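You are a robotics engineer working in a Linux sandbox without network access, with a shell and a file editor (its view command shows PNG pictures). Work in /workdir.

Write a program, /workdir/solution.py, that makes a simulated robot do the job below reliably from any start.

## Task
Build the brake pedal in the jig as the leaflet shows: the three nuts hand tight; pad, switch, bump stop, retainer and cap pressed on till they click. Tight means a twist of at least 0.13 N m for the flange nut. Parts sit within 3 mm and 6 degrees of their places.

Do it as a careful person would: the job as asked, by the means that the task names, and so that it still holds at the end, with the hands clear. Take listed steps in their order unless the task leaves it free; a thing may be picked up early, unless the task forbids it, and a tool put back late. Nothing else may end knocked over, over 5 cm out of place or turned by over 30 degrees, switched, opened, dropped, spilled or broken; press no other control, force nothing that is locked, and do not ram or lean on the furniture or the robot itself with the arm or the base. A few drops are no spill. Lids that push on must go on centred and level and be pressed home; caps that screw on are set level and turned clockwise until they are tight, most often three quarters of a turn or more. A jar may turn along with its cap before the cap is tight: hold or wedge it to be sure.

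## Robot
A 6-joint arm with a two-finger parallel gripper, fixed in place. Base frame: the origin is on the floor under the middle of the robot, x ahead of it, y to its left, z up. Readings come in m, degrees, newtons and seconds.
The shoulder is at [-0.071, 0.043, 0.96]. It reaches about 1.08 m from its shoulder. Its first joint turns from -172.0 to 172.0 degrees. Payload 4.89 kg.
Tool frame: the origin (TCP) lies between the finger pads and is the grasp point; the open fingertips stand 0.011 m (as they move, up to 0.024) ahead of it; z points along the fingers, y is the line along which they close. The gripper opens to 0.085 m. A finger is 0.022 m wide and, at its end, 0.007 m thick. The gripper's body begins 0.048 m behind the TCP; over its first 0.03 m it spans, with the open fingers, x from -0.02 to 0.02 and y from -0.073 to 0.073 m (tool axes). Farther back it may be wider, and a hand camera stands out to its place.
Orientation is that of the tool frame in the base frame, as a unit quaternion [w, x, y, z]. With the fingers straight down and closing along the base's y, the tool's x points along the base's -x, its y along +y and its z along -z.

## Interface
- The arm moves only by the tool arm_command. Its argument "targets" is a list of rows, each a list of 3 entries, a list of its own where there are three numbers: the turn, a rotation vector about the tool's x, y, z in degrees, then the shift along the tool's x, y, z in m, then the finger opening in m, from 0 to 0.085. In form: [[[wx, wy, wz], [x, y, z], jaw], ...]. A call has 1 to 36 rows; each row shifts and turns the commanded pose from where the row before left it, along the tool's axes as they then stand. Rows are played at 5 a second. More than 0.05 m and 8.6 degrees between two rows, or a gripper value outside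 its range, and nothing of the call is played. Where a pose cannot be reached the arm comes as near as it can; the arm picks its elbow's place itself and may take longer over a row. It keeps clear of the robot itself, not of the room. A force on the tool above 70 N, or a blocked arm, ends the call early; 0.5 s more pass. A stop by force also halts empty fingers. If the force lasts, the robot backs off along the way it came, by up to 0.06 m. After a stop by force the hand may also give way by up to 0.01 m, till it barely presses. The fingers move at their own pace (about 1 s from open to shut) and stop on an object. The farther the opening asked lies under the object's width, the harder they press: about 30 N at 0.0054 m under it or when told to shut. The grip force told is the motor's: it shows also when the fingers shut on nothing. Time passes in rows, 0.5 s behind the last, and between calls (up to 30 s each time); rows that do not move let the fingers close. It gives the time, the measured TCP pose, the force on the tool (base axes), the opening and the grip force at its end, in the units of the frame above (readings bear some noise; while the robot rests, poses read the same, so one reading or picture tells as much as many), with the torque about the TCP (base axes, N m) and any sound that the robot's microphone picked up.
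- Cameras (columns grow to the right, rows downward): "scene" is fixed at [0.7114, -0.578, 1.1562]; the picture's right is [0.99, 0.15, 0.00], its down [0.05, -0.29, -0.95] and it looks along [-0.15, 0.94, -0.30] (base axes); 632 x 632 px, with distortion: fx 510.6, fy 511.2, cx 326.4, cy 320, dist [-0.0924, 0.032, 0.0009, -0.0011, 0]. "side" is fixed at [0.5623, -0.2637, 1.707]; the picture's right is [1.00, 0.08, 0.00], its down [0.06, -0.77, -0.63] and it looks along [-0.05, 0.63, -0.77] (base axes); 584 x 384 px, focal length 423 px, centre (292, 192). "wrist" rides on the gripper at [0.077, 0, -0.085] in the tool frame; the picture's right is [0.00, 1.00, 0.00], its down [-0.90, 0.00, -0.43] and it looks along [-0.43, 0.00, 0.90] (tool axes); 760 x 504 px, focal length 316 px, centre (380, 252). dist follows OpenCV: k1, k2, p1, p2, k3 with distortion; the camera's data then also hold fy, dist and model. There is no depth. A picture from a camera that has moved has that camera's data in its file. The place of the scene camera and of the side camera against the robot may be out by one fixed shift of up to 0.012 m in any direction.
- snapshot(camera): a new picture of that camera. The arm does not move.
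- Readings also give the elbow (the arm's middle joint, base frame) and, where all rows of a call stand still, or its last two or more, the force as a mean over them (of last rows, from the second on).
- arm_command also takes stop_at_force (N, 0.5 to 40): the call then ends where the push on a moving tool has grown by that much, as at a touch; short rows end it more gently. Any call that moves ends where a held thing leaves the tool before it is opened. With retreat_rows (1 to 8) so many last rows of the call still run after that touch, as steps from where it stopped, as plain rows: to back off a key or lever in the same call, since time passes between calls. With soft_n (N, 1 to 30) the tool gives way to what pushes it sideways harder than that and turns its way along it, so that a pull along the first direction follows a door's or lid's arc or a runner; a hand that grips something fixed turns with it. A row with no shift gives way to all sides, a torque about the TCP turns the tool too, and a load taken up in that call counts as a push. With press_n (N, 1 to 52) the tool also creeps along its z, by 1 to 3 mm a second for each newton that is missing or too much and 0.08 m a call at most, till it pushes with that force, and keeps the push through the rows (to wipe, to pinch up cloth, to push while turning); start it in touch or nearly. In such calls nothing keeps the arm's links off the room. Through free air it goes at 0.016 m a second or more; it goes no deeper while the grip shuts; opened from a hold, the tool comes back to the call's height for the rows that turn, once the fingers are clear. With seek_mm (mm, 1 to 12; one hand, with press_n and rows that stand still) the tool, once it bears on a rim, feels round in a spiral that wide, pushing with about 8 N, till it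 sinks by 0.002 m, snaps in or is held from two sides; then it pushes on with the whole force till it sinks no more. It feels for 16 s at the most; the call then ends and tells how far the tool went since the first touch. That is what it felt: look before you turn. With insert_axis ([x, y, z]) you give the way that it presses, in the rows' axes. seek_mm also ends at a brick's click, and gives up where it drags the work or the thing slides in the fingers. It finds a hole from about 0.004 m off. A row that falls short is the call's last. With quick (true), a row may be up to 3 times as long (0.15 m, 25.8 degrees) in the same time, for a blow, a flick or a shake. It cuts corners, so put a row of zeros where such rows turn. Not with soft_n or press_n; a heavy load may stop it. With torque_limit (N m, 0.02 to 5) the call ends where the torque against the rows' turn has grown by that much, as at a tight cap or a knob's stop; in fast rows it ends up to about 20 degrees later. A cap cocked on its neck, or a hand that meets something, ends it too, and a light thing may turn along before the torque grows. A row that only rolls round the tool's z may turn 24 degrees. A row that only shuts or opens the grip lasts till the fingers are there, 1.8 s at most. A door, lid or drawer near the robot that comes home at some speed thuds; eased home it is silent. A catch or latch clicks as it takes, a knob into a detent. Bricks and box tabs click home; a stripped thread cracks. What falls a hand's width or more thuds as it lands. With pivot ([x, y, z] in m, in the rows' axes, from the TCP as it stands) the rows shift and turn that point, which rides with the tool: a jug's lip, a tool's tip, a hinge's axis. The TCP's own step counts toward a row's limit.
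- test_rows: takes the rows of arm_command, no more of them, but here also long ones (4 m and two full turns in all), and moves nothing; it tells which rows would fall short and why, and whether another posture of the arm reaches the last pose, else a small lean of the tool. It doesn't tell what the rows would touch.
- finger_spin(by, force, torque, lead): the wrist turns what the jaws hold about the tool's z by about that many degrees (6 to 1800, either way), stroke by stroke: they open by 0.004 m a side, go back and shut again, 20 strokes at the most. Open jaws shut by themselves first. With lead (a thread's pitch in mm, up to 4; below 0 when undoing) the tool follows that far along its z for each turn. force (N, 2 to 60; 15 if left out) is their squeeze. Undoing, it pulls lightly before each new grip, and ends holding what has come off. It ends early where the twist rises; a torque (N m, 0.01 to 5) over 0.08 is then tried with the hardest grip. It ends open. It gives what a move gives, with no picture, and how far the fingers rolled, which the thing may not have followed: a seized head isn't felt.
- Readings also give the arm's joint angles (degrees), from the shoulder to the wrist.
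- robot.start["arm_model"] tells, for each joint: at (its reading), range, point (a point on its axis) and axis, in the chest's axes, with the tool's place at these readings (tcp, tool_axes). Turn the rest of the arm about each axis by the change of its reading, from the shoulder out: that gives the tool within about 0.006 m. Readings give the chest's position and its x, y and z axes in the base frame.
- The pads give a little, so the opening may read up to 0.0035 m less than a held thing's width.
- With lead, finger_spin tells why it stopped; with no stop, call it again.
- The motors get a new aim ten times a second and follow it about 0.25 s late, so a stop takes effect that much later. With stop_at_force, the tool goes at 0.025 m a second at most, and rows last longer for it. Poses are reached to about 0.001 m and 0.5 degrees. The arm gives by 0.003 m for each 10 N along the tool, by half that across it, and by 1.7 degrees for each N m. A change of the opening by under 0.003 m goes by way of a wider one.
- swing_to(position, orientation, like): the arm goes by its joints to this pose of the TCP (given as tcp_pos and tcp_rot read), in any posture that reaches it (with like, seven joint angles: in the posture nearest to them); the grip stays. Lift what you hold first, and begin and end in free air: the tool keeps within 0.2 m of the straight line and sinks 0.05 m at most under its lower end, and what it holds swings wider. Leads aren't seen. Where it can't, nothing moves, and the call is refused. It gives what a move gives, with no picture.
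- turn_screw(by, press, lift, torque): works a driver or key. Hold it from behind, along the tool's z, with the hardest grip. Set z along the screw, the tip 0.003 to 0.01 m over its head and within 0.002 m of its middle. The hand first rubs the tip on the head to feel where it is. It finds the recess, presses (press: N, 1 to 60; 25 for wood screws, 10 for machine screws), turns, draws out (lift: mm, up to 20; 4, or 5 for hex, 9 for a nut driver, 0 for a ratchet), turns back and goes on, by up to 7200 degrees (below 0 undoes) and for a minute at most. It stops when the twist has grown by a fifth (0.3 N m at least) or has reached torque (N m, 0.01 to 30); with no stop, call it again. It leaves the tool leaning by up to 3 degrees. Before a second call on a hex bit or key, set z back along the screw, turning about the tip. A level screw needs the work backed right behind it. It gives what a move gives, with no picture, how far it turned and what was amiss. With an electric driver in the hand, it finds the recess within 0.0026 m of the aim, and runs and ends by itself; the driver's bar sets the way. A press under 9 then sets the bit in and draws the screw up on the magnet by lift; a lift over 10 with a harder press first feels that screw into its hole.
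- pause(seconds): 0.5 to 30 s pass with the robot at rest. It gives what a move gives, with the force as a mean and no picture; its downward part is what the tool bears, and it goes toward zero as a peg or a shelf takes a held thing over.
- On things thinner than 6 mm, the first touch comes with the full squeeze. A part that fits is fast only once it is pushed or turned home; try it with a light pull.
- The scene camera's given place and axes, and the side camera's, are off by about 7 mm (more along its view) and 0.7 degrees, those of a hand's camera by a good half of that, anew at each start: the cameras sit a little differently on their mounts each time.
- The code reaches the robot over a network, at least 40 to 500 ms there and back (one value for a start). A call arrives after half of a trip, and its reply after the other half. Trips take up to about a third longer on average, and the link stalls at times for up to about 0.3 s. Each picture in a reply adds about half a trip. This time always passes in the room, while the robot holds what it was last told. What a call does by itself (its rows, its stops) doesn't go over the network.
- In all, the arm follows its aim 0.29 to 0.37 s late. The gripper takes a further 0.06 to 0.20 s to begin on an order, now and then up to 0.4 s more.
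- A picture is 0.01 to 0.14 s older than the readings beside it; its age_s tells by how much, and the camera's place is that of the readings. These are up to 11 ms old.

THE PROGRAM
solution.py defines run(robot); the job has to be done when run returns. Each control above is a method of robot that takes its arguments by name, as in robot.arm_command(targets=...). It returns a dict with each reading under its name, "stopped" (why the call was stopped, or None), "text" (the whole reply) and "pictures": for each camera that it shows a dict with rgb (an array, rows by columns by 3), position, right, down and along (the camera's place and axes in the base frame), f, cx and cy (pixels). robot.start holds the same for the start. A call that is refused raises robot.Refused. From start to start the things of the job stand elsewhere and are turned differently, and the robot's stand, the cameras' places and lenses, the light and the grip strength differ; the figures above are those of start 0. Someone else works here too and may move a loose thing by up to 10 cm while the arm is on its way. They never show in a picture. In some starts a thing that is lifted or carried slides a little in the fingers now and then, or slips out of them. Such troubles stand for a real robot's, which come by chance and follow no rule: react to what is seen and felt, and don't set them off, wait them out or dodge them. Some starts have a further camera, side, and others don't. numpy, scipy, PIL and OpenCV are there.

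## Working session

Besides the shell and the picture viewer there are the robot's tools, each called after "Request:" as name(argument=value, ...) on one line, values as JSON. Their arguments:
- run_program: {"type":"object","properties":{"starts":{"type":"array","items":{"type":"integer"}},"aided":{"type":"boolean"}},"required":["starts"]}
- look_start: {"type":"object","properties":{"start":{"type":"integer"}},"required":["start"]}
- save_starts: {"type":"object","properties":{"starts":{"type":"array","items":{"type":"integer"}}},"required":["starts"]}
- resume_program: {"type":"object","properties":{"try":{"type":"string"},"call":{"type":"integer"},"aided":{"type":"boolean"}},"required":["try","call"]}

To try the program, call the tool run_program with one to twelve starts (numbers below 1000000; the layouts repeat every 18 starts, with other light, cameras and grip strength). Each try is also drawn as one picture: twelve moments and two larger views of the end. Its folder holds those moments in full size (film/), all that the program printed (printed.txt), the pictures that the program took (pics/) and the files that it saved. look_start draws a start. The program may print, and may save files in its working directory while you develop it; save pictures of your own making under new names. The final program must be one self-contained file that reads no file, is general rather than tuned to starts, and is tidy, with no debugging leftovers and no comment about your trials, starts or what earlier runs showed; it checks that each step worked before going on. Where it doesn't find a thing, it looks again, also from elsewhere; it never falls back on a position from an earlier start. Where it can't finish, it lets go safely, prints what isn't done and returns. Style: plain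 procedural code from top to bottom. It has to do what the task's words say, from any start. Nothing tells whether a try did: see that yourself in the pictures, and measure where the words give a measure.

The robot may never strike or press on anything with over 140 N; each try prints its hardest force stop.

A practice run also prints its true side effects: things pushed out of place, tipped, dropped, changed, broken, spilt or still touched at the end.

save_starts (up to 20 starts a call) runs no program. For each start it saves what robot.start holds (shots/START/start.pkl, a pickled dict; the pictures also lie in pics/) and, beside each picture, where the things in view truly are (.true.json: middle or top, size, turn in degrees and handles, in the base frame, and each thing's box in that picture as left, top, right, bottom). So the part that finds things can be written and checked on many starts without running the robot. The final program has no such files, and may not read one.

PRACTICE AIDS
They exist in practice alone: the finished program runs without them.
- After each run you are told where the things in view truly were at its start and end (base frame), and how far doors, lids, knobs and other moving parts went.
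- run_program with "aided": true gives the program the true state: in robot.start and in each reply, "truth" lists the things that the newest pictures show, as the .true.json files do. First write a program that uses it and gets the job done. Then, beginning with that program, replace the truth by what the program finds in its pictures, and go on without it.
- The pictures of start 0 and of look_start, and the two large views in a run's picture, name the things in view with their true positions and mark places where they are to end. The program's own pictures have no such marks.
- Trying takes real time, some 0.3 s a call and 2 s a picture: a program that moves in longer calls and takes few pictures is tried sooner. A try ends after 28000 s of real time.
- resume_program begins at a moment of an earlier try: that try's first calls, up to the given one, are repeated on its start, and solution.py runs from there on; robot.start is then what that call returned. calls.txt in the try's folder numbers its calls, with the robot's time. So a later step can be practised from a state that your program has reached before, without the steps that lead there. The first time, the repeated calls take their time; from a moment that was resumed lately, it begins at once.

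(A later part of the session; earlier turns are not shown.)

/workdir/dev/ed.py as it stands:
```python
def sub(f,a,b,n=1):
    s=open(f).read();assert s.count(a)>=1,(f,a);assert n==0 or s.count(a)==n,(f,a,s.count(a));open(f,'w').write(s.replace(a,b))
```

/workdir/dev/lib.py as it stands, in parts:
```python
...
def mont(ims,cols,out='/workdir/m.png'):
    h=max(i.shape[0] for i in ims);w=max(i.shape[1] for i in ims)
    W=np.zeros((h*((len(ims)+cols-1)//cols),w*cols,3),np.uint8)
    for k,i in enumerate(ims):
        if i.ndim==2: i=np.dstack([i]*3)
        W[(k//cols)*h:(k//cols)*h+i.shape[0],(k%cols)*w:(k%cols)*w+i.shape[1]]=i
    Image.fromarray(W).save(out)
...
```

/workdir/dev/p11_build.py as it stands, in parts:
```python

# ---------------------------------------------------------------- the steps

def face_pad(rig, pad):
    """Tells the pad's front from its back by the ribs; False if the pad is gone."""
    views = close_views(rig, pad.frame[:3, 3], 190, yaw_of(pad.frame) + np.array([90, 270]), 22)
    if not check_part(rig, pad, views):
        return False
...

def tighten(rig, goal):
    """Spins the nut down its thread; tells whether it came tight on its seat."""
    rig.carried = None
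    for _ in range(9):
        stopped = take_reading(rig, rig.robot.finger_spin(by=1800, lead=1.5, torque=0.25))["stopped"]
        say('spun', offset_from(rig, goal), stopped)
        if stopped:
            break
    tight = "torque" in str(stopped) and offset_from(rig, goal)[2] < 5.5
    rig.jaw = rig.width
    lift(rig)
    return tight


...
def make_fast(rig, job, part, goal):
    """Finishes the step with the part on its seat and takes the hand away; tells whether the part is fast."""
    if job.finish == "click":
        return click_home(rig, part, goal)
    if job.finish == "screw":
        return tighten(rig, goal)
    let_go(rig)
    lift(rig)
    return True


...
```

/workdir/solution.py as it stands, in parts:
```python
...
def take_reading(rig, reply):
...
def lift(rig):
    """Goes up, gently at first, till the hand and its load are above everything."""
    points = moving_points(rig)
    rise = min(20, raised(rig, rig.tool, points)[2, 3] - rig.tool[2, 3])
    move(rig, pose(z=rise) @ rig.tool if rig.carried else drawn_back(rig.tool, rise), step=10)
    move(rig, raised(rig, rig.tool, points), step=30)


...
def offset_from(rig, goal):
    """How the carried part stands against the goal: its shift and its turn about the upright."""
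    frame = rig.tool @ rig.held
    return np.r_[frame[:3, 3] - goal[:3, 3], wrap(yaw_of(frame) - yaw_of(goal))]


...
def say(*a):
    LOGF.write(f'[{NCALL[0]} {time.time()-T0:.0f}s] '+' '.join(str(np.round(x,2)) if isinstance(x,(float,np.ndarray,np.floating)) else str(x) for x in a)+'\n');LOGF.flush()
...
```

```bash
cd /workdir && python - <<'E'
import glob,re
import numpy as np
rows=[]
for f in sorted(glob.glob('runs/0[2-4]*/log.txt')):
    step=None;roll=[]
    for l in open(f):
        m=re.search(r'=== STEP (\d+)',l)
        if m: step=int(m.group(1));roll=[]
        m=re.search(r"fingers rolled': ([-\d.]+)",l)
        if m: roll.append(float(m.group(1)))
        m=re.search(r'spun \[(.*?)\] (.*)',l)
        if m and m.group(2)!='None':
            rows.append((sum(roll),float(m.group(1).split()[2]),step,f[5:17],tuple(roll),m.group(2)[:50]));roll=[]
rows.sort()
for r in rows[:12]+rows[-8:]: print(r)
print(np.percentile([r[0] for r in rows],[0,5,25,50,75,95,100]))
E
sed -n '/=== STEP 15/,/=== STEP 18/p' runs/040_start51/log.txt | grep -E "STEP|spun|finger_spin|fed|FAIL|Trouble"| cut -c1-300; tail -3 runs/040_start51/printed.txt
```

```text
(1446.0, 5.5, 16, '040_start51/', (1060.0, 386.0), 'it turns too hard, or the strokes slip, at about 0')
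(1712.0, 4.13, 15, '040_start51/', (1050.0, 662.0), 'the twist at the wrist rose to the torque asked fo')
(2148.0, 2.53, 17, '037_start40/', (1050.0, 900.0, 198.0), 'the twist at the wrist rose to the torque asked fo')
(2150.0, 1.42, 17, '040_start53/', (1050.0, 900.0, 200.0), 'the twist at the wrist rose to the torque asked fo')
(2151.0, 1.2, 17, '034_start23/', (1000.0, 900.0, 251.0), 'the twist at the wrist rose to the torque asked fo')
(2151.0, 2.59, 17, '037_start34/', (1040.0, 910.0, 201.0), 'the twist at the wrist rose to the torque asked fo')
(2152.0, 2.28, 17, '037_start38/', (1050.0, 900.0, 202.0), 'the twist at the wrist rose to the torque asked fo')
(2152.0, 4.84, 15, '040_start48/', (1050.0, 900.0, 202.0), 'the twist at the wrist rose to the torque asked fo')
(2153.0, -0.24, 17, '037_start42/', (1050.0, 900.0, 203.0), 'the twist at the wrist rose to the torque asked fo')
(2153.0, -0.16, 15, '037_start42/', (1050.0, 900.0, 203.0), 'the twist at the wrist rose to the torque asked fo')
(2153.0, 1.02, 15, '031_start0/l', (1050.0, 900.0, 203.0), 'the twist at the wrist rose to the torque asked fo')
(2153.0, 1.73, 15, '027_start6/l', (1050.0, 900.0, 203.0), 'the twist at the wrist rose to the torque asked fo')
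(2177.0, 2.8, 16, '040_start53/', (1000.0, 900.0, 277.0), 'the twist at the wrist rose to the torque asked fo')
(2177.0, 4.37, 16, '034_start21/', (1050.0, 900.0, 227.0), 'the twist at the wrist rose to the torque asked fo')
(2178.0, 0.98, 16, '040_start55/', (1050.0, 900.0, 228.0), 'the twist at the wrist rose to the torque asked fo')
(2178.0, 1.55, 16, '037_start41/', (1000.0, 900.0, 278.0), 'the twist at the wrist rose to the torque asked fo')
(2179.0, 2.26, 17, '031_start0/l', (1050.0, 900.0, 229.0), 'the twist at the wrist rose to the torque asked fo')
(2189.0, 2.81, 16, '026_start4/l', (1060.0, 900.0, 229.0), 'the twist at the wrist rose to the torque asked fo')
(2231.0, 1.07, 15, '037_start36/', (1050.0, 900.0, 281.0), 'the twist at the wrist rose to the torque asked fo')
(2324.0, 2.1, 16, '040_start52/', (1050.0, 900.0, 374.0), 'the twist at the wrist rose to the torque asked fo')
[1446.   2151.   2154.75 2166.   2174.   2178.   2324.  ]
[971 2072s] === STEP 15 nut
[1013 2141s]   fed [-0.16 -0.45  9.73 -0.02] [ 0.2  0.  -0.4]
[1014 2285s]   > finger_spin 0 {'by': 1800, 'lead': 1.5, 'torque': 0.25} p [494.6 643.3 861.4] F [0.3, -0.6, -0.3] T [-0.03, 0.01, -0.02] w 26.1 g 0.2  {'mean force': [0.09, -0.14, -0.19], 'fingers rolled': 1050.0, 'strokes': 7}
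[1014 2285s] spun [   0.18    0.38    5.73 -149.34] None
[1015 2400s]   > finger_spin 0 {'by': 1800, 'lead': 1.5, 'torque': 0.25} p [494.1 642.6 859.8] F [-0.5, 0.9, -0.1] T [-0.02, -0.01, 0.02] w 26.6 g 0.0 the twist at the wrist rose to the torque asked for {'mean force': [-0.04, 0.02, -0.06], 'fingers rolled': 662.0, 'strokes': 6}
[1015 2400s] spun [ -0.63  -0.4    4.13 -45.86] the twist at the wrist rose to the torque asked for
[1017 2402s] === STEP 16 nut
[1037 2432s]   fed [0.2  0.2  9.49 0.46] [ 1.4 -1.5 -0.1]
[1038 2547s]   > finger_spin 0 {'by': 1800, 'lead': 1.5, 'torque': 0.25} p [585.5 553.3 861.8] F [-0.2, -0.3, 0.2] T [-0.03, 0.01, 0.01] w 25.9 g 0.0  {'mean force': [0.24, -0.09, 0.02], 'fingers rolled': 1060.0, 'strokes': 7}
[1038 2547s] spun [   1.38    0.94    6.09 -159.11] None
[1039 2672s]   > finger_spin 0 {'by': 1800, 'lead': 1.5, 'torque': 0.25} p [585.1 551.9 861.2] F [0.0, 0.3, -0.2] T [0.0, 0.0, 0.0] w 26.8 g 0.2 it turns too hard, or the strokes slip, at about 0.18 N m {'mean force': [0.02, -0.11, -0.05], 'fingers rolled': 386.0, 'strokes': 7}
[1039 2672s] spun [  0.91  -0.23   5.5  -24.58] it turns too hard, or the strokes slip, at about 0.18 N m
    do_step(rig,STEPS[k]);DROP[0]=None;checkpoint(rig,f'done{k}')
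    raise Trouble("a nut did not come tight on its seat")
<run_path>.Trouble: a nut did not come tight on its seat
drops [1, 7, 8, 11, 12, 15]
FAILED 16 Trouble('a nut did not come tight on its seat')
```

```bash
cd /workdir/dev && python - <<'E'
from ed import sub
sub('p11_build.py','''def tighten(rig, goal):
    """Spins the nut down its thread; tells whether it came tight on its seat."""
    rig.carried = None
    for _ in range(9):
        stopped = take_reading(rig, rig.robot.finger_spin(by=1800, lead=1.5, torque=0.25))["stopped"]
        say('spun', offset_from(rig, goal), stopped)
        if stopped:
            break
    tight = "torque" in str(stopped) and offset_from(rig, goal)[2] < 5.5
    rig.jaw = rig.width
    lift(rig)
    return tight
''','''def tighten(rig):
    """Spins the nut on; tells whether it ran down the whole of its thread and then came tight."""
    rig.carried, run_down = None, 0.0
    for _ in range(9):
        reply = take_reading(rig, rig.robot.finger_spin(by=1800, lead=THREAD_PITCH, torque=0.25))
        run_down += abs(reply.get("fingers rolled", 0)) / 360 * THREAD_PITCH
        say('spun', run_down, reply["stopped"])
        if reply["stopped"]:
            break
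    rig.jaw = rig.width
    lift(rig)
    why = str(reply["stopped"])
    tight = "torque" in why or any(float(felt) > 0.15 for felt in re.findall(r"about (\\d\\.\\d+) N m", why))
    return tight and run_down > THREAD_LENGTH - 2
''')
sub('p11_build.py','return tighten(rig, goal)','return tighten(rig)')
sub('p11_build.py','''# ---------------------------------------------------------------- the steps

''','''# ---------------------------------------------------------------- the steps

THREAD_PITCH, THREAD_LENGTH = 1.5, 9.0    # the length is that over which a nut has to be screwed


''')
E
python tidy.py; head -12 p11_build.py; cp ../solution.py tidy_v2.txt
```

```text
undefined set()
long []
2093 lines


# ---------------------------------------------------------------- the steps

THREAD_PITCH, THREAD_LENGTH = 1.5, 9.0    # the length is that over which a nut has to be screwed


def face_pad(rig, pad):
    """Tells the pad's front from its back by the ribs; False if the pad is gone."""
    views = close_views(rig, pad.frame[:3, 3], 190, yaw_of(pad.frame) + np.array([90, 270]), 22)
    if not check_part(rig, pad, views):
        return False
```

Request:
run_program(starts=[68,69,70,71,72,73,74,75,76,77,78,79], aided=false)

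```text
start 68: the program ran to its end; ended at 1737 s after 682 calls; force stops 0; side effects: none; picture: runs/050_start68/film.png
truly, at the start (base frame, m): pedal housing middle [0.575, 0.672, 0.786], turned -45.0 degrees; bare pedal arm middle [0.314, 0.488, 0.763], turned -40.0 degrees; thrust washer middle [0.538, 0.266, 0.753], turned -43.0 degrees; flanged bush middle [0.614, 0.165, 0.748], turned 89.0 degrees; spacer tube middle [0.711, 0.511, 0.768], turned -59.0 degrees; thrust washer middle [0.575, 0.217, 0.753], turned -45.0 degrees; flanged bush middle [0.648, 0.261, 0.748], turned -40.0 degrees; spacer tube middle [0.674, 0.549, 0.768], turned 101.0 degrees; push rod middle [0.118, 0.694, 0.745], turned -167.0 degrees; spring sleeve middle [0.715, 0.277, 0.748], turned -120.0 degrees; return spring middle [0.714, 0.081, 0.747], turned -18.0 degrees; housing cover middle [0.255, 0.744, 0.751], turned -29.0 degrees; ribbed pad middle [0.833, 0.555, 0.765], turned 178.0 degrees; rod retainer middle [0.547, 0.318, 0.746], turned -174.0 degrees; bump stop middle [0.887, 0.491, 0.754], turned 67.0 degrees; stop lamp switch middle [0.799, 0.437, 0.755], turned 16.0 degrees
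truly, at the end (base frame, m): pedal housing middle [0.412, 0.61, 0.808], turned -45.0 degrees; bare pedal arm middle [0.471, 0.52, 0.797], turned -45.0 degrees; thrust washer middle [0.389, 0.622, 0.769], turned -34.0 degrees; flanged bush middle [0.388, 0.622, 0.778], turned 135.0 degrees; spacer tube middle [0.478, 0.588, 0.796], turned -44.0 degrees; thrust washer middle [0.389, 0.622, 0.82], turned -28.0 degrees; flanged bush middle [0.389, 0.622, 0.796], turned 3.0 degrees; spacer tube middle [0.389, 0.679, 0.796], turned 124.0 degrees; push rod middle [0.456, 0.619, 0.796], turned -45.0 degrees; spring sleeve middle [0.389, 0.622, 0.812], turned -79.0 degrees; return spring middle [0.411, 0.63, 0.811], turned -46.0 degrees; housing cover middle [0.42, 0.618, 0.834], turned -45.0 degrees; ribbed pad middle [0.532, 0.417, 0.8], turned -45.0 degrees; rod retainer middle [0.424, 0.587, 0.808], turned -58.0 degrees; bump stop middle [0.398, 0.579, 0.782], turned 75.0 degrees; stop lamp switch middle [0.421, 0.537, 0.783], turned -45.0 degrees
Beginning anew with the rod: the rod slipped out of the fingers.
The pedal is built.

start 69: the program ran to its end; ended at 1601 s after 626 calls; force stops 0; side effects: none; picture: runs/050_start69/film.png
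truly, at the start (base frame, m): pedal housing middle [0.465, 0.853, 0.786], turned -50.0 degrees; bare pedal arm middle [0.441, 0.41, 0.763], turned -41.0 degrees; thrust washer middle [0.64, 0.223, 0.753], turned -45.0 degrees; flanged bush middle [0.815, 0.261, 0.748], turned 62.0 degrees; spacer tube middle [0.851, 0.226, 0.768], turned -122.0 degrees; thrust washer middle [0.682, 0.185, 0.753], turned -54.0 degrees; flanged bush middle [0.711, 0.302, 0.748], turned -37.0 degrees; spacer tube middle [0.797, 0.192, 0.768], turned -93.0 degrees; push rod middle [0.236, 0.623, 0.745], turned -100.0 degrees; spring sleeve middle [0.776, 0.092, 0.748], turned -120.0 degrees; return spring middle [1.005, 0.368, 0.747], turned -63.0 degrees; housing cover middle [0.322, 0.731, 0.751], turned 122.0 degrees; ribbed pad middle [0.766, 0.534, 0.765], turned 96.0 degrees; rod retainer middle [0.713, 0.364, 0.746], turned 147.0 degrees; bump stop middle [0.929, 0.294, 0.754], turned -83.0 degrees; stop lamp switch middle [0.822, 0.429, 0.755], turned -132.0 degrees
truly, at the end (base frame, m): pedal housing middle [0.518, 0.574, 0.808], turned -45.0 degrees; bare pedal arm middle [0.576, 0.485, 0.797], turned -45.0 degrees; thrust washer middle [0.495, 0.587, 0.769], turned -32.0 degrees; flanged bush middle [0.494, 0.587, 0.778], turned 93.0 degrees; spacer tube middle [0.585, 0.552, 0.796], turned -92.0 degrees; thrust washer middle [0.495, 0.587, 0.82], turned -55.0 degrees; flanged bush middle [0.495, 0.587, 0.796], turned -6.0 degrees; spacer tube middle [0.494, 0.643, 0.796], turned -49.0 degrees; push rod middle [0.562, 0.584, 0.796], turned -45.0 degrees; spring sleeve middle [0.495, 0.587, 0.812], turned -78.0 degrees; return spring middle [0.517, 0.594, 0.811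], turned -45.0 degrees; housing cover middle [0.526, 0.583, 0.834], turned -45.0 degrees; ribbed pad middle [0.637, 0.382, 0.8], turned -45.0 degrees; rod retainer middle [0.53, 0.552, 0.808], turned 155.0 degrees; bump stop middle [0.504, 0.544, 0.782], turned -45.0 degrees; stop lamp switch middle [0.527, 0.502, 0.783], turned -46.0 degrees
The pedal is built.

start 70: the program ran to its end; ended at 1673 s after 671 calls; force stops 0; side effects: none; picture: runs/050_start70/film.png
truly, at the start (base frame, m): pedal housing middle [0.371, 0.865, 0.786], turned -110.0 degrees; bare pedal arm middle [0.412, 0.481, 0.763], turned -20.0 degrees; thrust washer middle [0.573, 0.295, 0.753], turned -50.0 degrees; flanged bush middle [0.674, 0.242, 0.748], turned -159.0 degrees; spacer tube middle [0.608, 0.395, 0.768], turned -115.0 degrees; thrust washer middle [0.614, 0.25, 0.753], turned -39.0 degrees; flanged bush middle [0.701, 0.359, 0.748], turned -69.0 degrees; spacer tube middle [0.929, 0.465, 0.768], turned 82.0 degrees; push rod middle [0.192, 0.649, 0.745], turned -137.0 degrees; spring sleeve middle [0.708, 0.172, 0.748], turned 37.0 degrees; return spring middle [0.773, 0.548, 0.747], turned -48.0 degrees; housing cover middle [0.256, 0.728, 0.751], turned -35.0 degrees; ribbed pad middle [0.897, 0.52, 0.765], turned -147.0 degrees; rod retainer middle [0.535, 0.344, 0.746], turned 36.0 degrees; bump stop middle [0.827, 0.435, 0.754], turned -147.0 degrees; stop lamp switch middle [0.863, 0.245, 0.755], turned -129.0 degrees
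truly, at the end (base frame, m): pedal housing middle [0.447, 0.645, 0.808], turned -45.0 degrees; bare pedal arm middle [0.507, 0.555, 0.797], turned -44.0 degrees; thrust washer middle [0.424, 0.657, 0.769], turned -36.0 degrees; flanged bush middle [0.424, 0.657, 0.778], turned -123.0 degrees; spacer tube middle [0.423, 0.713, 0.796], turned -84.0 degrees; thrust washer middle [0.424, 0.658, 0.82], turned -30.0 degrees; flanged bush middle [0.424, 0.657, 0.796], turned -42.0 degrees; spacer tube middle [0.514, 0.624, 0.796], turned -92.0 degrees; push rod middle [0.492, 0.654, 0.796], turned -45.0 degrees; spring sleeve middle [0.424, 0.657, 0.812], turned 90.0 degrees; return spring middle [0.447, 0.664, 0.811], turned -45.0 degrees; housing cover middle [0.456, 0.654, 0.834], turned -45.0 degrees; ribbed pad middle [0.569, 0.453, 0.8], turned -45.0 degrees; rod retainer middle [0.46, 0.622, 0.808], turned -15.0 degrees; bump stop middle [0.434, 0.615, 0.782], turned -117.0 degrees; stop lamp switch middle [0.457, 0.573, 0.783], turned -44.0 degrees
The pedal is built.

start 71: the program ran to its end; ended at 1644 s after 658 calls; force stops 0; side effects: none; picture: runs/050_start71/film.png
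truly, at the start (base frame, m): pedal housing middle [0.354, 0.71, 0.786], turned 41.0 degrees; bare pedal arm middle [0.298, 0.344, 0.763], turned -53.0 degrees; thrust washer middle [0.531, 0.125, 0.751], turned -50.0 degrees; flanged bush middle [0.781, 0.183, 0.748], turned 32.0 degrees; spacer tube middle [0.671, 0.038, 0.768], turned -167.0 degrees; thrust washer middle [0.563, 0.091, 0.745], turned -42.0 degrees; flanged bush middle [0.521, 0.184, 0.748], turned -36.0 degrees; spacer tube middle [0.684, 0.149, 0.768], turned -99.0 degrees; push rod middle [0.13, 0.514, 0.745], turned -143.0 degrees; spring sleeve middle [0.637, 0.139, 0.748], turned 96.0 degrees; return spring middle [0.824, 0.354, 0.747], turned -15.0 degrees; housing cover middle [0.188, 0.601, 0.751], turned -52.0 degrees; ribbed pad middle [0.735, -0.096, 0.765], turned 151.0 degrees; rod retainer middle [0.649, 0.255, 0.746], turned -119.0 degrees; bump stop middle [0.649, 0.087, 0.754], turned -10.0 degrees; stop lamp switch middle [0.571, 0.009, 0.755], turned 147.0 degrees
truly, at the end (base frame, m): pedal housing middle [0.412, 0.468, 0.808], turned -45.0 degrees; bare pedal arm middle [0.471, 0.379, 0.797], turned -44.0 degrees; thrust washer middle [0.389, 0.481, 0.769], turned 57.0 degrees; flanged bush middle [0.388, 0.481, 0.778], turned 87.0 degrees; spacer tube middle [0.478, 0.446, 0.796], turned -122.0 degrees; thrust washer middle [0.389, 0.481, 0.82], turned 55.0 degrees; flanged bush middle [0.389, 0.481, 0.796], turned -9.0 degrees; spacer tube middle [0.388, 0.537, 0.796], turned -60.0 degrees; push rod middle [0.457, 0.477, 0.796], turned -46.0 degrees; spring sleeve middle [0.389, 0.481, 0.812], turned 140.0 degrees; return spring middle [0.412, 0.488, 0.811],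 turned -46.0 degrees; housing cover middle [0.42, 0.477, 0.834], turned -45.0 degrees; ribbed pad middle [0.533, 0.277, 0.8], turned -44.0 degrees; rod retainer middle [0.424, 0.446, 0.808], turned -179.0 degrees; bump stop middle [0.398, 0.438, 0.782], turned 50.0 degrees; stop lamp switch middle [0.421, 0.396, 0.783], turned -45.0 degrees
The pedal is built.

start 72: the program ran to its end; ended at 1724 s after 682 calls; force stops 0; side effects: none; picture: runs/050_start72/film.png
truly, at the start (base frame, m): pedal housing middle [0.414, 0.863, 0.786], turned 121.0 degrees; bare pedal arm middle [0.433, 0.414, 0.763], turned -39.0 degrees; thrust washer middle [0.633, 0.215, 0.753], turned -43.0 degrees; flanged bush middle [0.77, 0.19, 0.748], turned 48.0 degrees; spacer tube middle [0.935, 0.369, 0.768], turned -79.0 degrees; thrust washer middle [0.681, 0.182, 0.753], turned -45.0 degrees; flanged bush middle [0.786, 0.247, 0.748], turned -53.0 degrees; spacer tube middle [0.84, 0.285, 0.768], turned -38.0 degrees; push rod middle [0.214, 0.629, 0.745], turned -120.0 degrees; spring sleeve middle [0.69, 0.13, 0.748], turned 46.0 degrees; return spring middle [0.712, 0.348, 0.748], turned -4.0 degrees; housing cover middle [0.285, 0.704, 0.751], turned -32.0 degrees; ribbed pad middle [0.903, 0.249, 0.765], turned 122.0 degrees; rod retainer middle [0.744, 0.222, 0.746], turned -158.0 degrees; bump stop middle [0.772, 0.524, 0.754], turned 81.0 degrees; stop lamp switch middle [0.708, 0.568, 0.755], turned 72.0 degrees
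truly, at the end (base frame, m): pedal housing middle [0.518, 0.574, 0.808], turned -45.0 degrees; bare pedal arm middle [0.579, 0.484, 0.797], turned -44.0 degrees; thrust washer middle [0.496, 0.587, 0.769], turned -33.0 degrees; flanged bush middle [0.495, 0.586, 0.778], turned 95.0 degrees; spacer tube middle [0.586, 0.552, 0.796], turned 94.0 degrees; thrust washer middle [0.495, 0.587, 0.82], turned -25.0 degrees; flanged bush middle [0.495, 0.586, 0.796], turned -12.0 degrees; spacer tube middle [0.494, 0.642, 0.796], turned -1.0 degrees; push rod middle [0.563, 0.583, 0.796], turned -44.0 degrees; spring sleeve middle [0.495, 0.587, 0.812], turned 133.0 degrees; return spring middle [0.517, 0.595, 0.811], turned -43.0 degrees; housing cover middle [0.527, 0.583, 0.834], turned -45.0 degrees; ribbed pad middle [0.64, 0.382, 0.8], turned -44.0 degrees; rod retainer middle [0.532, 0.551, 0.808], turned -152.0 degrees; bump stop middle [0.505, 0.544, 0.782], turned 96.0 degrees; stop lamp switch middle [0.528, 0.502, 0.783], turned -46.0 degrees
Beginning anew with the nut: the nut slipped out of the fingers.
The pedal is built.

start 73: the program ran to its end; ended at 1682 s after 664 calls; force stops 0; side effects: none; picture: runs/050_start73/film.png
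truly, at the start (base frame, m): pedal housing middle [0.389, 0.993, 0.786], turned 132.0 degrees; bare pedal arm middle [0.323, 0.549, 0.763], turned -49.0 degrees; thrust washer middle [0.567, 0.288, 0.753], turned -37.0 degrees; flanged bush middle [0.986, 0.456, 0.748], turned -44.0 degrees; spacer tube middle [0.448, 0.421, 0.768], turned -116.0 degrees; thrust washer middle [0.61, 0.252, 0.753], turned -45.0 degrees; flanged bush middle [0.774, 0.336, 0.748], turned -26.0 degrees; spacer tube middle [0.777, 0.27, 0.768], turned 58.0 degrees; push rod middle [0.169, 0.804, 0.745], turned -165.0 degrees; spring sleeve middle [0.623, 0.7, 0.748], turned 75.0 degrees; return spring middle [0.832, 0.439, 0.747], turned 86.0 degrees; housing cover middle [0.238, 0.91, 0.751], turned -72.0 degrees; ribbed pad middle [0.837, 0.581, 0.765], turned 129.0 degrees; rod retainer middle [0.656, 0.309, 0.746], turned 44.0 degrees; bump stop middle [0.633, 0.351, 0.754], turned -170.0 degrees; stop lamp switch middle [0.736, 0.587, 0.755], turned -129.0 degrees
truly, at the end (base frame, m): pedal housing middle [0.447, 0.645, 0.808], turned -45.0 degrees; bare pedal arm middle [0.507, 0.556, 0.797], turned -44.0 degrees; thrust washer middle [0.424, 0.657, 0.769], turned -31.0 degrees; flanged bush middle [0.424, 0.657, 0.778], turned -103.0 degrees; spacer tube middle [0.423, 0.714, 0.796], turned -100.0 degrees; thrust washer middle [0.424, 0.658, 0.82], turned -60.0 degrees; flanged bush middle [0.424, 0.658, 0.796], turned -8.0 degrees; spacer tube middle [0.513, 0.623, 0.796], turned 93.0 degrees; push rod middle [0.492, 0.654, 0.796], turned -46.0 degrees; spring sleeve middle [0.424, 0.658, 0.812], turned 83.0 degrees; return spring middle [0.447, 0.665, 0.811], turned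 -45.0 degrees; housing cover middle [0.456, 0.654, 0.834], turned -45.0 degrees; ribbed pad middle [0.569, 0.453, 0.8], turned -45.0 degrees; rod retainer middle [0.46, 0.623, 0.808], turned -2.0 degrees; bump stop middle [0.434, 0.615, 0.782], turned -139.0 degrees; stop lamp switch middle [0.457, 0.573, 0.783], turned -45.0 degrees
Beginning anew with the spacer: the spacer slipped out of the fingers.
The pedal is built.

start 74: the program ran to its end; ended at 1664 s after 642 calls; force stops 0; side effects: none; picture: runs/050_start74/film.png
truly, at the start (base frame, m): 
truly, at the end (base frame, m): pedal housing middle [0.447, 0.575, 0.808], turned -45.0 degrees; bare pedal arm middle [0.506, 0.483, 0.797], turned -45.0 degrees; thrust washer middle [0.424, 0.587, 0.769], turned -45.0 degrees; flanged bush middle [0.424, 0.587, 0.778], turned -9.0 degrees; spacer tube middle [0.423, 0.642, 0.796], turned 86.0 degrees; thrust washer middle [0.425, 0.587, 0.82], turned -29.0 degrees; flanged bush middle [0.425, 0.587, 0.796], turned 27.0 degrees; spacer tube middle [0.515, 0.553, 0.796], turned -155.0 degrees; push rod middle [0.491, 0.583, 0.796], turned -44.0 degrees; spring sleeve middle [0.425, 0.587, 0.812], turned 110.0 degrees; return spring middle [0.448, 0.593, 0.811], turned -45.0 degrees; housing cover middle [0.456, 0.583, 0.834], turned -45.0 degrees; ribbed pad middle [0.566, 0.38, 0.8], turned -45.0 degrees; rod retainer middle [0.46, 0.551, 0.808], turned 22.0 degrees; bump stop middle [0.434, 0.544, 0.782], turned 83.0 degrees; stop lamp switch middle [0.457, 0.502, 0.783], turned -45.0 degrees
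The pedal is built.

start 75: the program ran to its end; ended at 1551 s after 617 calls; force stops 0; side effects: none; picture: runs/050_start75/film.png
truly, at the start (base frame, m): pedal housing middle [0.822, 0.425, 0.786], turned -39.0 degrees; bare pedal arm middle [0.454, 0.178, 0.763], turned -64.0 degrees; thrust washer middle [0.46, -0.145, 0.753], turned -90.0 degrees; flanged bush middle [0.813, -0.262, 0.748], turned 30.0 degrees; spacer tube middle [0.524, -0.293, 0.768], turned 103.0 degrees; thrust washer middle [0.45, -0.205, 0.753], turned -98.0 degrees; flanged bush middle [0.535, -0.183, 0.748], turned -104.0 degrees; spacer tube middle [0.795, -0.106, 0.768], turned -11.0 degrees; push rod middle [0.446, 0.47, 0.745], turned -172.0 degrees; spring sleeve middle [0.588, -0.217, 0.748], turned -69.0 degrees; return spring middle [0.66, -0.329, 0.747], turned 117.0 degrees; housing cover middle [0.59, 0.467, 0.751], turned -115.0 degrees; ribbed pad middle [0.815, -0.169, 0.765], turned 159.0 degrees; rod retainer middle [0.773, -0.005, 0.746], turned 51.0 degrees; bump stop middle [0.599, -0.14, 0.754], turned -148.0 degrees; stop lamp switch middle [0.749, -0.246, 0.755], turned -165.0 degrees
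truly, at the end (base frame, m): pedal housing middle [0.623, 0.19, 0.808], turned -90.0 degrees; bare pedal arm middle [0.601, 0.084, 0.797], turned -89.0 degrees; thrust washer middle [0.615, 0.215, 0.769], turned -69.0 degrees; flanged bush middle [0.615, 0.215, 0.778], turned 56.0 degrees; spacer tube middle [0.654, 0.127, 0.796], turned 140.0 degrees; thrust washer middle [0.615, 0.215, 0.82], turned -90.0 degrees; flanged bush middle [0.615, 0.215, 0.796], turned -55.0 degrees; spacer tube middle [0.654, 0.255, 0.796], turned 25.0 degrees; push rod middle [0.66, 0.166, 0.796], turned -90.0 degrees; spring sleeve middle [0.615, 0.215, 0.812], turned -25.0 degrees; return spring middle [0.635, 0.204, 0.811], turned -90.0 degrees; housing cover middle [0.635, 0.19, 0.834], turned -90.0 degrees; ribbed pad middle [0.572, -0.031, 0.8], turned -90.0 degrees; rod retainer middle [0.615, 0.165, 0.808], turned 97.0 degrees; bump stop middle [0.592, 0.178, 0.782], turned -110.0 degrees; stop lamp switch middle [0.578, 0.132, 0.783], turned -90.0 degrees
The pedal is built.

start 76: the program ran to its end; ended at 1439 s after 554 calls; force stops 0; side effects: none; picture: runs/050_start76/film.png
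truly, at the start (base frame, m): pedal housing middle [0.347, 0.691, 0.786], turned -172.0 degrees; bare pedal arm middle [0.327, 0.377, 0.763], turned -37.0 degrees; thrust washer middle [0.506, 0.159, 0.753], turned -43.0 degrees; flanged bush middle [0.613, 0.032, 0.748], turned 121.0 degrees; spacer tube middle [0.507, 0.063, 0.768], turned 125.0 degrees; thrust washer middle [0.542, 0.116, 0.753], turned -31.0 degrees; flanged bush middle [0.589, 0.171, 0.748], turned -75.0 degrees; spacer tube middle [0.638, 0.066, 0.768], turned -60.0 degrees; push rod middle [0.074, 0.56, 0.745], turned -134.0 degrees; spring sleeve middle [0.594, 0.247, 0.748], turned -72.0 degrees; return spring middle [0.796, 0.176, 0.747], turned -146.0 degrees; housing cover middle [0.09, 0.663, 0.751], turned -53.0 degrees; ribbed pad middle [0.625, 0.292, 0.765], turned 137.0 degrees; rod retainer middle [0.526, 0.2, 0.746], turned -79.0 degrees; bump stop middle [0.617, 0.218, 0.754], turned -135.0 degrees; stop lamp switch middle [0.675, 0.347, 0.755], turned 80.0 degrees
truly, at the end (base frame, m): pedal housing middle [0.376, 0.504, 0.808], turned -45.0 degrees; bare pedal arm middle [0.436, 0.414, 0.797], turned -44.0 degrees; thrust washer middle [0.353, 0.516, 0.769], turned -39.0 degrees; flanged bush middle [0.353, 0.516, 0.778], turned 142.0 degrees; spacer tube middle [0.353, 0.572, 0.796], turned 178.0 degrees; thrust washer middle [0.354, 0.516, 0.82], turned -27.0 degrees; flanged bush middle [0.354, 0.516, 0.796], turned -28.0 degrees; spacer tube middle [0.444, 0.482, 0.796], turned -15.0 degrees; push rod middle [0.421, 0.513, 0.796], turned -44.0 degrees; spring sleeve middle [0.354, 0.516, 0.812], turned -36.0 degrees; return spring middle [0.375, 0.523, 0.811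], turned -44.0 degrees; housing cover middle [0.385, 0.512, 0.834], turned -45.0 degrees; ribbed pad middle [0.498, 0.312, 0.8], turned -45.0 degrees; rod retainer middle [0.39, 0.481, 0.808], turned -124.0 degrees; bump stop middle [0.363, 0.473, 0.782], turned -67.0 degrees; stop lamp switch middle [0.386, 0.431, 0.783], turned -44.0 degrees
The pedal is built.

start 77: the program ran to its end; ended at 1784 s after 690 calls; force stops 0; side effects: none; picture: runs/050_start77/film.png
truly, at the start (base frame, m): 
truly, at the end (base frame, m): pedal housing middle [0.553, 0.539, 0.808], turned -45.0 degrees; bare pedal arm middle [0.613, 0.449, 0.797], turned -45.0 degrees; thrust washer middle [0.53, 0.552, 0.769], turned -24.0 degrees; flanged bush middle [0.53, 0.551, 0.778], turned 106.0 degrees; spacer tube middle [0.529, 0.607, 0.796], turned -121.0 degrees; thrust washer middle [0.531, 0.552, 0.82], turned -71.0 degrees; flanged bush middle [0.53, 0.551, 0.796], turned 0.0 degrees; spacer tube middle [0.62, 0.517, 0.796], turned 85.0 degrees; push rod middle [0.598, 0.548, 0.796], turned -45.0 degrees; spring sleeve middle [0.53, 0.551, 0.812], turned -108.0 degrees; return spring middle [0.553, 0.558, 0.811], turned -45.0 degrees; housing cover middle [0.562, 0.548, 0.834], turned -45.0 degrees; ribbed pad middle [0.674, 0.346, 0.8], turned -45.0 degrees; rod retainer middle [0.566, 0.516, 0.808], turned 36.0 degrees; bump stop middle [0.54, 0.509, 0.782], turned -166.0 degrees; stop lamp switch middle [0.562, 0.467, 0.783], turned -46.0 degrees
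Beginning anew with the arm: the arm slipped out of the fingers.
Beginning anew with the spacer: the spacer slipped out of the fingers.
Beginning anew with the cover: the cover slipped out of the fingers.
The pedal is built.

start 78: the program ran to its end; ended at 1630 s after 610 calls; force stops 0; side effects: none; picture: runs/050_start78/film.png
truly, at the start (base frame, m): 
truly, at the end (base frame, m): pedal housing middle [0.482, 0.539, 0.808], turned -45.0 degrees; bare pedal arm middle [0.542, 0.449, 0.797], turned -45.0 degrees; thrust washer middle [0.459, 0.552, 0.769], turned -53.0 degrees; flanged bush middle [0.459, 0.551, 0.778], turned 9.0 degrees; spacer tube middle [0.549, 0.517, 0.796], turned -59.0 degrees; flanged bush middle [0.46, 0.551, 0.796], turned -45.0 degrees; spacer tube middle [0.459, 0.607, 0.796], turned 71.0 degrees; push rod middle [0.527, 0.548, 0.796], turned -45.0 degrees; spring sleeve middle [0.46, 0.551, 0.812], turned -148.0 degrees; return spring middle [0.483, 0.558, 0.811], turned -45.0 degrees; housing cover middle [0.491, 0.548, 0.834], turned -45.0 degrees; ribbed pad middle [0.603, 0.346, 0.8], turned -45.0 degrees; rod retainer middle [0.495, 0.516, 0.808], turned 111.0 degrees; bump stop middle [0.469, 0.509, 0.782], turned 92.0 degrees; stop lamp switch middle [0.491, 0.466, 0.783], turned -46.0 degrees; shaft cap middle [0.459, 0.552, 0.851], turned -153.0 degrees
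The pedal is built.

start 79: the program ran to its end; ended at 3338 s after 1152 calls; force stops 0; side effects: none; picture: runs/050_start79/film.png
truly, at the start (base frame, m): pedal housing middle [0.362, 0.932, 0.786], turned -50.0 degrees; bare pedal arm middle [0.389, 0.554, 0.763], turned 141.0 degrees; thrust washer middle [0.574, 0.297, 0.753], turned -41.0 degrees; flanged bush middle [0.439, 0.387, 0.748], turned -115.0 degrees; spacer tube middle [0.811, 0.452, 0.768], turned 133.0 degrees; thrust washer middle [0.6, 0.251, 0.752], turned -46.0 degrees; flanged bush middle [0.562, 0.361, 0.748], turned -12.0 degrees; spacer tube middle [0.705, 0.548, 0.768], turned -99.0 degrees; push rod middle [0.167, 0.703, 0.745], turned -146.0 degrees; spring sleeve middle [0.665, 0.412, 0.748], turned 16.0 degrees; return spring middle [0.733, 0.243, 0.747], turned 109.0 degrees; housing cover middle [0.207, 0.792, 0.751], turned -55.0 degrees; ribbed pad middle [0.92, 0.463, 0.765], turned -57.0 degrees; rod retainer middle [0.815, 0.191, 0.746], turned -41.0 degrees; bump stop middle [0.875, 0.265, 0.754], turned -48.0 degrees; stop lamp switch middle [0.671, 0.627, 0.755], turned -109.0 degrees
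truly, at the end (base frame, m): pedal housing middle [0.447, 0.645, 0.808], turned -45.0 degrees; bare pedal arm middle [0.506, 0.556, 0.797], turned -45.0 degrees; thrust washer middle [0.425, 0.658, 0.769], turned -26.0 degrees; flanged bush middle [0.424, 0.658, 0.778], turned -93.0 degrees; spacer tube middle [0.515, 0.623, 0.796], turned 142.0 degrees; thrust washer middle [0.425, 0.658, 0.82], turned 50.0 degrees; flanged bush middle [0.424, 0.658, 0.796], turned 28.0 degrees; spacer tube middle [0.424, 0.714, 0.796], turned -84.0 degrees; push rod middle [0.492, 0.654, 0.796], turned -46.0 degrees; spring sleeve middle [0.424, 0.658, 0.812], turned -52.0 degrees; return spring middle [0.447, 0.665, 0.811], turned -44.0 degrees; housing cover middle [0.456, 0.654, 0.834], turned -45.0 degrees; ribbed pad middle [0.567, 0.453, 0.8], turned -45.0 degrees; rod retainer middle [0.46, 0.623, 0.808], turned 37.0 degrees; bump stop middle [0.434, 0.615, 0.782], turned -10.0 degrees; stop lamp switch middle [0.457, 0.573, 0.783], turned -46.0 degrees
Beginning anew with the sleeve: the sleeve slipped out of the fingers.
Beginning anew with the nut: the nut slipped out of the fingers.
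Beginning anew with the pad: the pad slipped out of the fingers.
Beginning anew with the pad: the pad slipped out of the fingers.
The pedal is built.
```

```bash
cd /workdir/dev; cat ends.py; python ends.py 050
```

```text
from lib import *
ims=[]
for d in sorted(glob.glob(f'/workdir/runs/{sys.argv[1]}_start*')):
    fs=sorted(glob.glob(d+'/pics/*_wrist.png'),key=lambda f:int(f.split('/')[-1].split('_')[0]))
    im=cv2.resize(np.array(Image.open(fs[-1]).convert('RGB'))[:400,80:680],(390,260),interpolation=cv2.INTER_AREA)
    n=open(d+'/calls.txt').read()
    cv2.putText(im,d.split('_')[-1]+f" pics {n.count('snapshot')} spins {n.count('finger_spin')}",(3,14),0,0.5,(255,0,0),1,cv2.LINE_AA);ims.append(im)
mont(ims,4)
```

View /workdir/m.png

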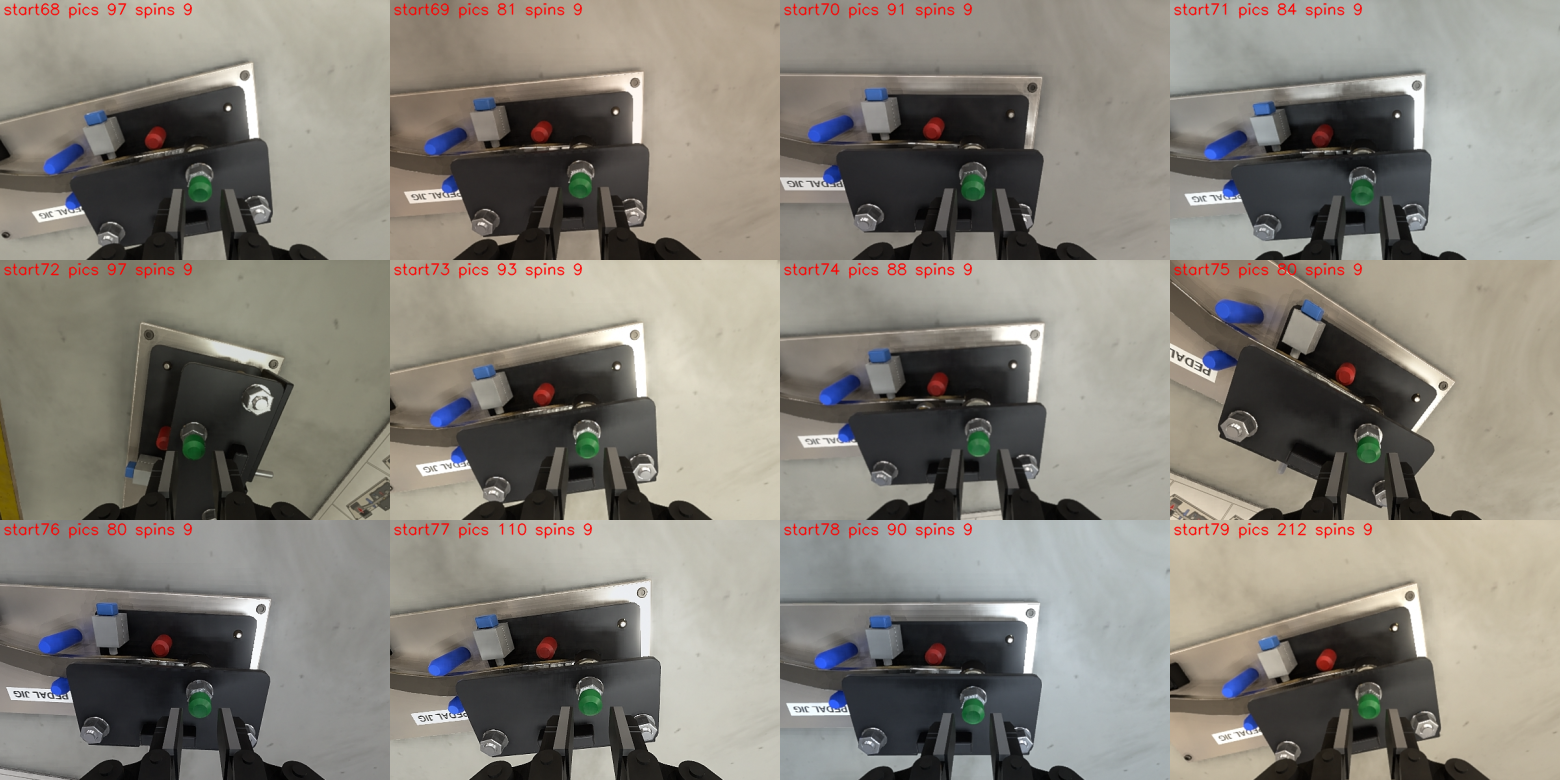

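```bash
cd /workdir/dev && python - <<'E'
from lib import *
d='/workdir/runs/050_start78'
fs=sorted(glob.glob(d+'/pics/*_wrist.png'),key=lambda f:int(f.split('/')[-1].split('_')[0]))
print(len(fs))
ims=[]
for f in fs[-30:-14]:
    im=cv2.resize(np.array(Image.open(f).convert('RGB'))[60:400,130:630],(390,265),interpolation=cv2.INTER_AREA)
    cv2.putText(im,f.split('/')[-1],(3,14),0,0.5,(255,0,0),1,cv2.LINE_AA);ims.append(im)
mont(ims,4)
E
```

```text
91
```

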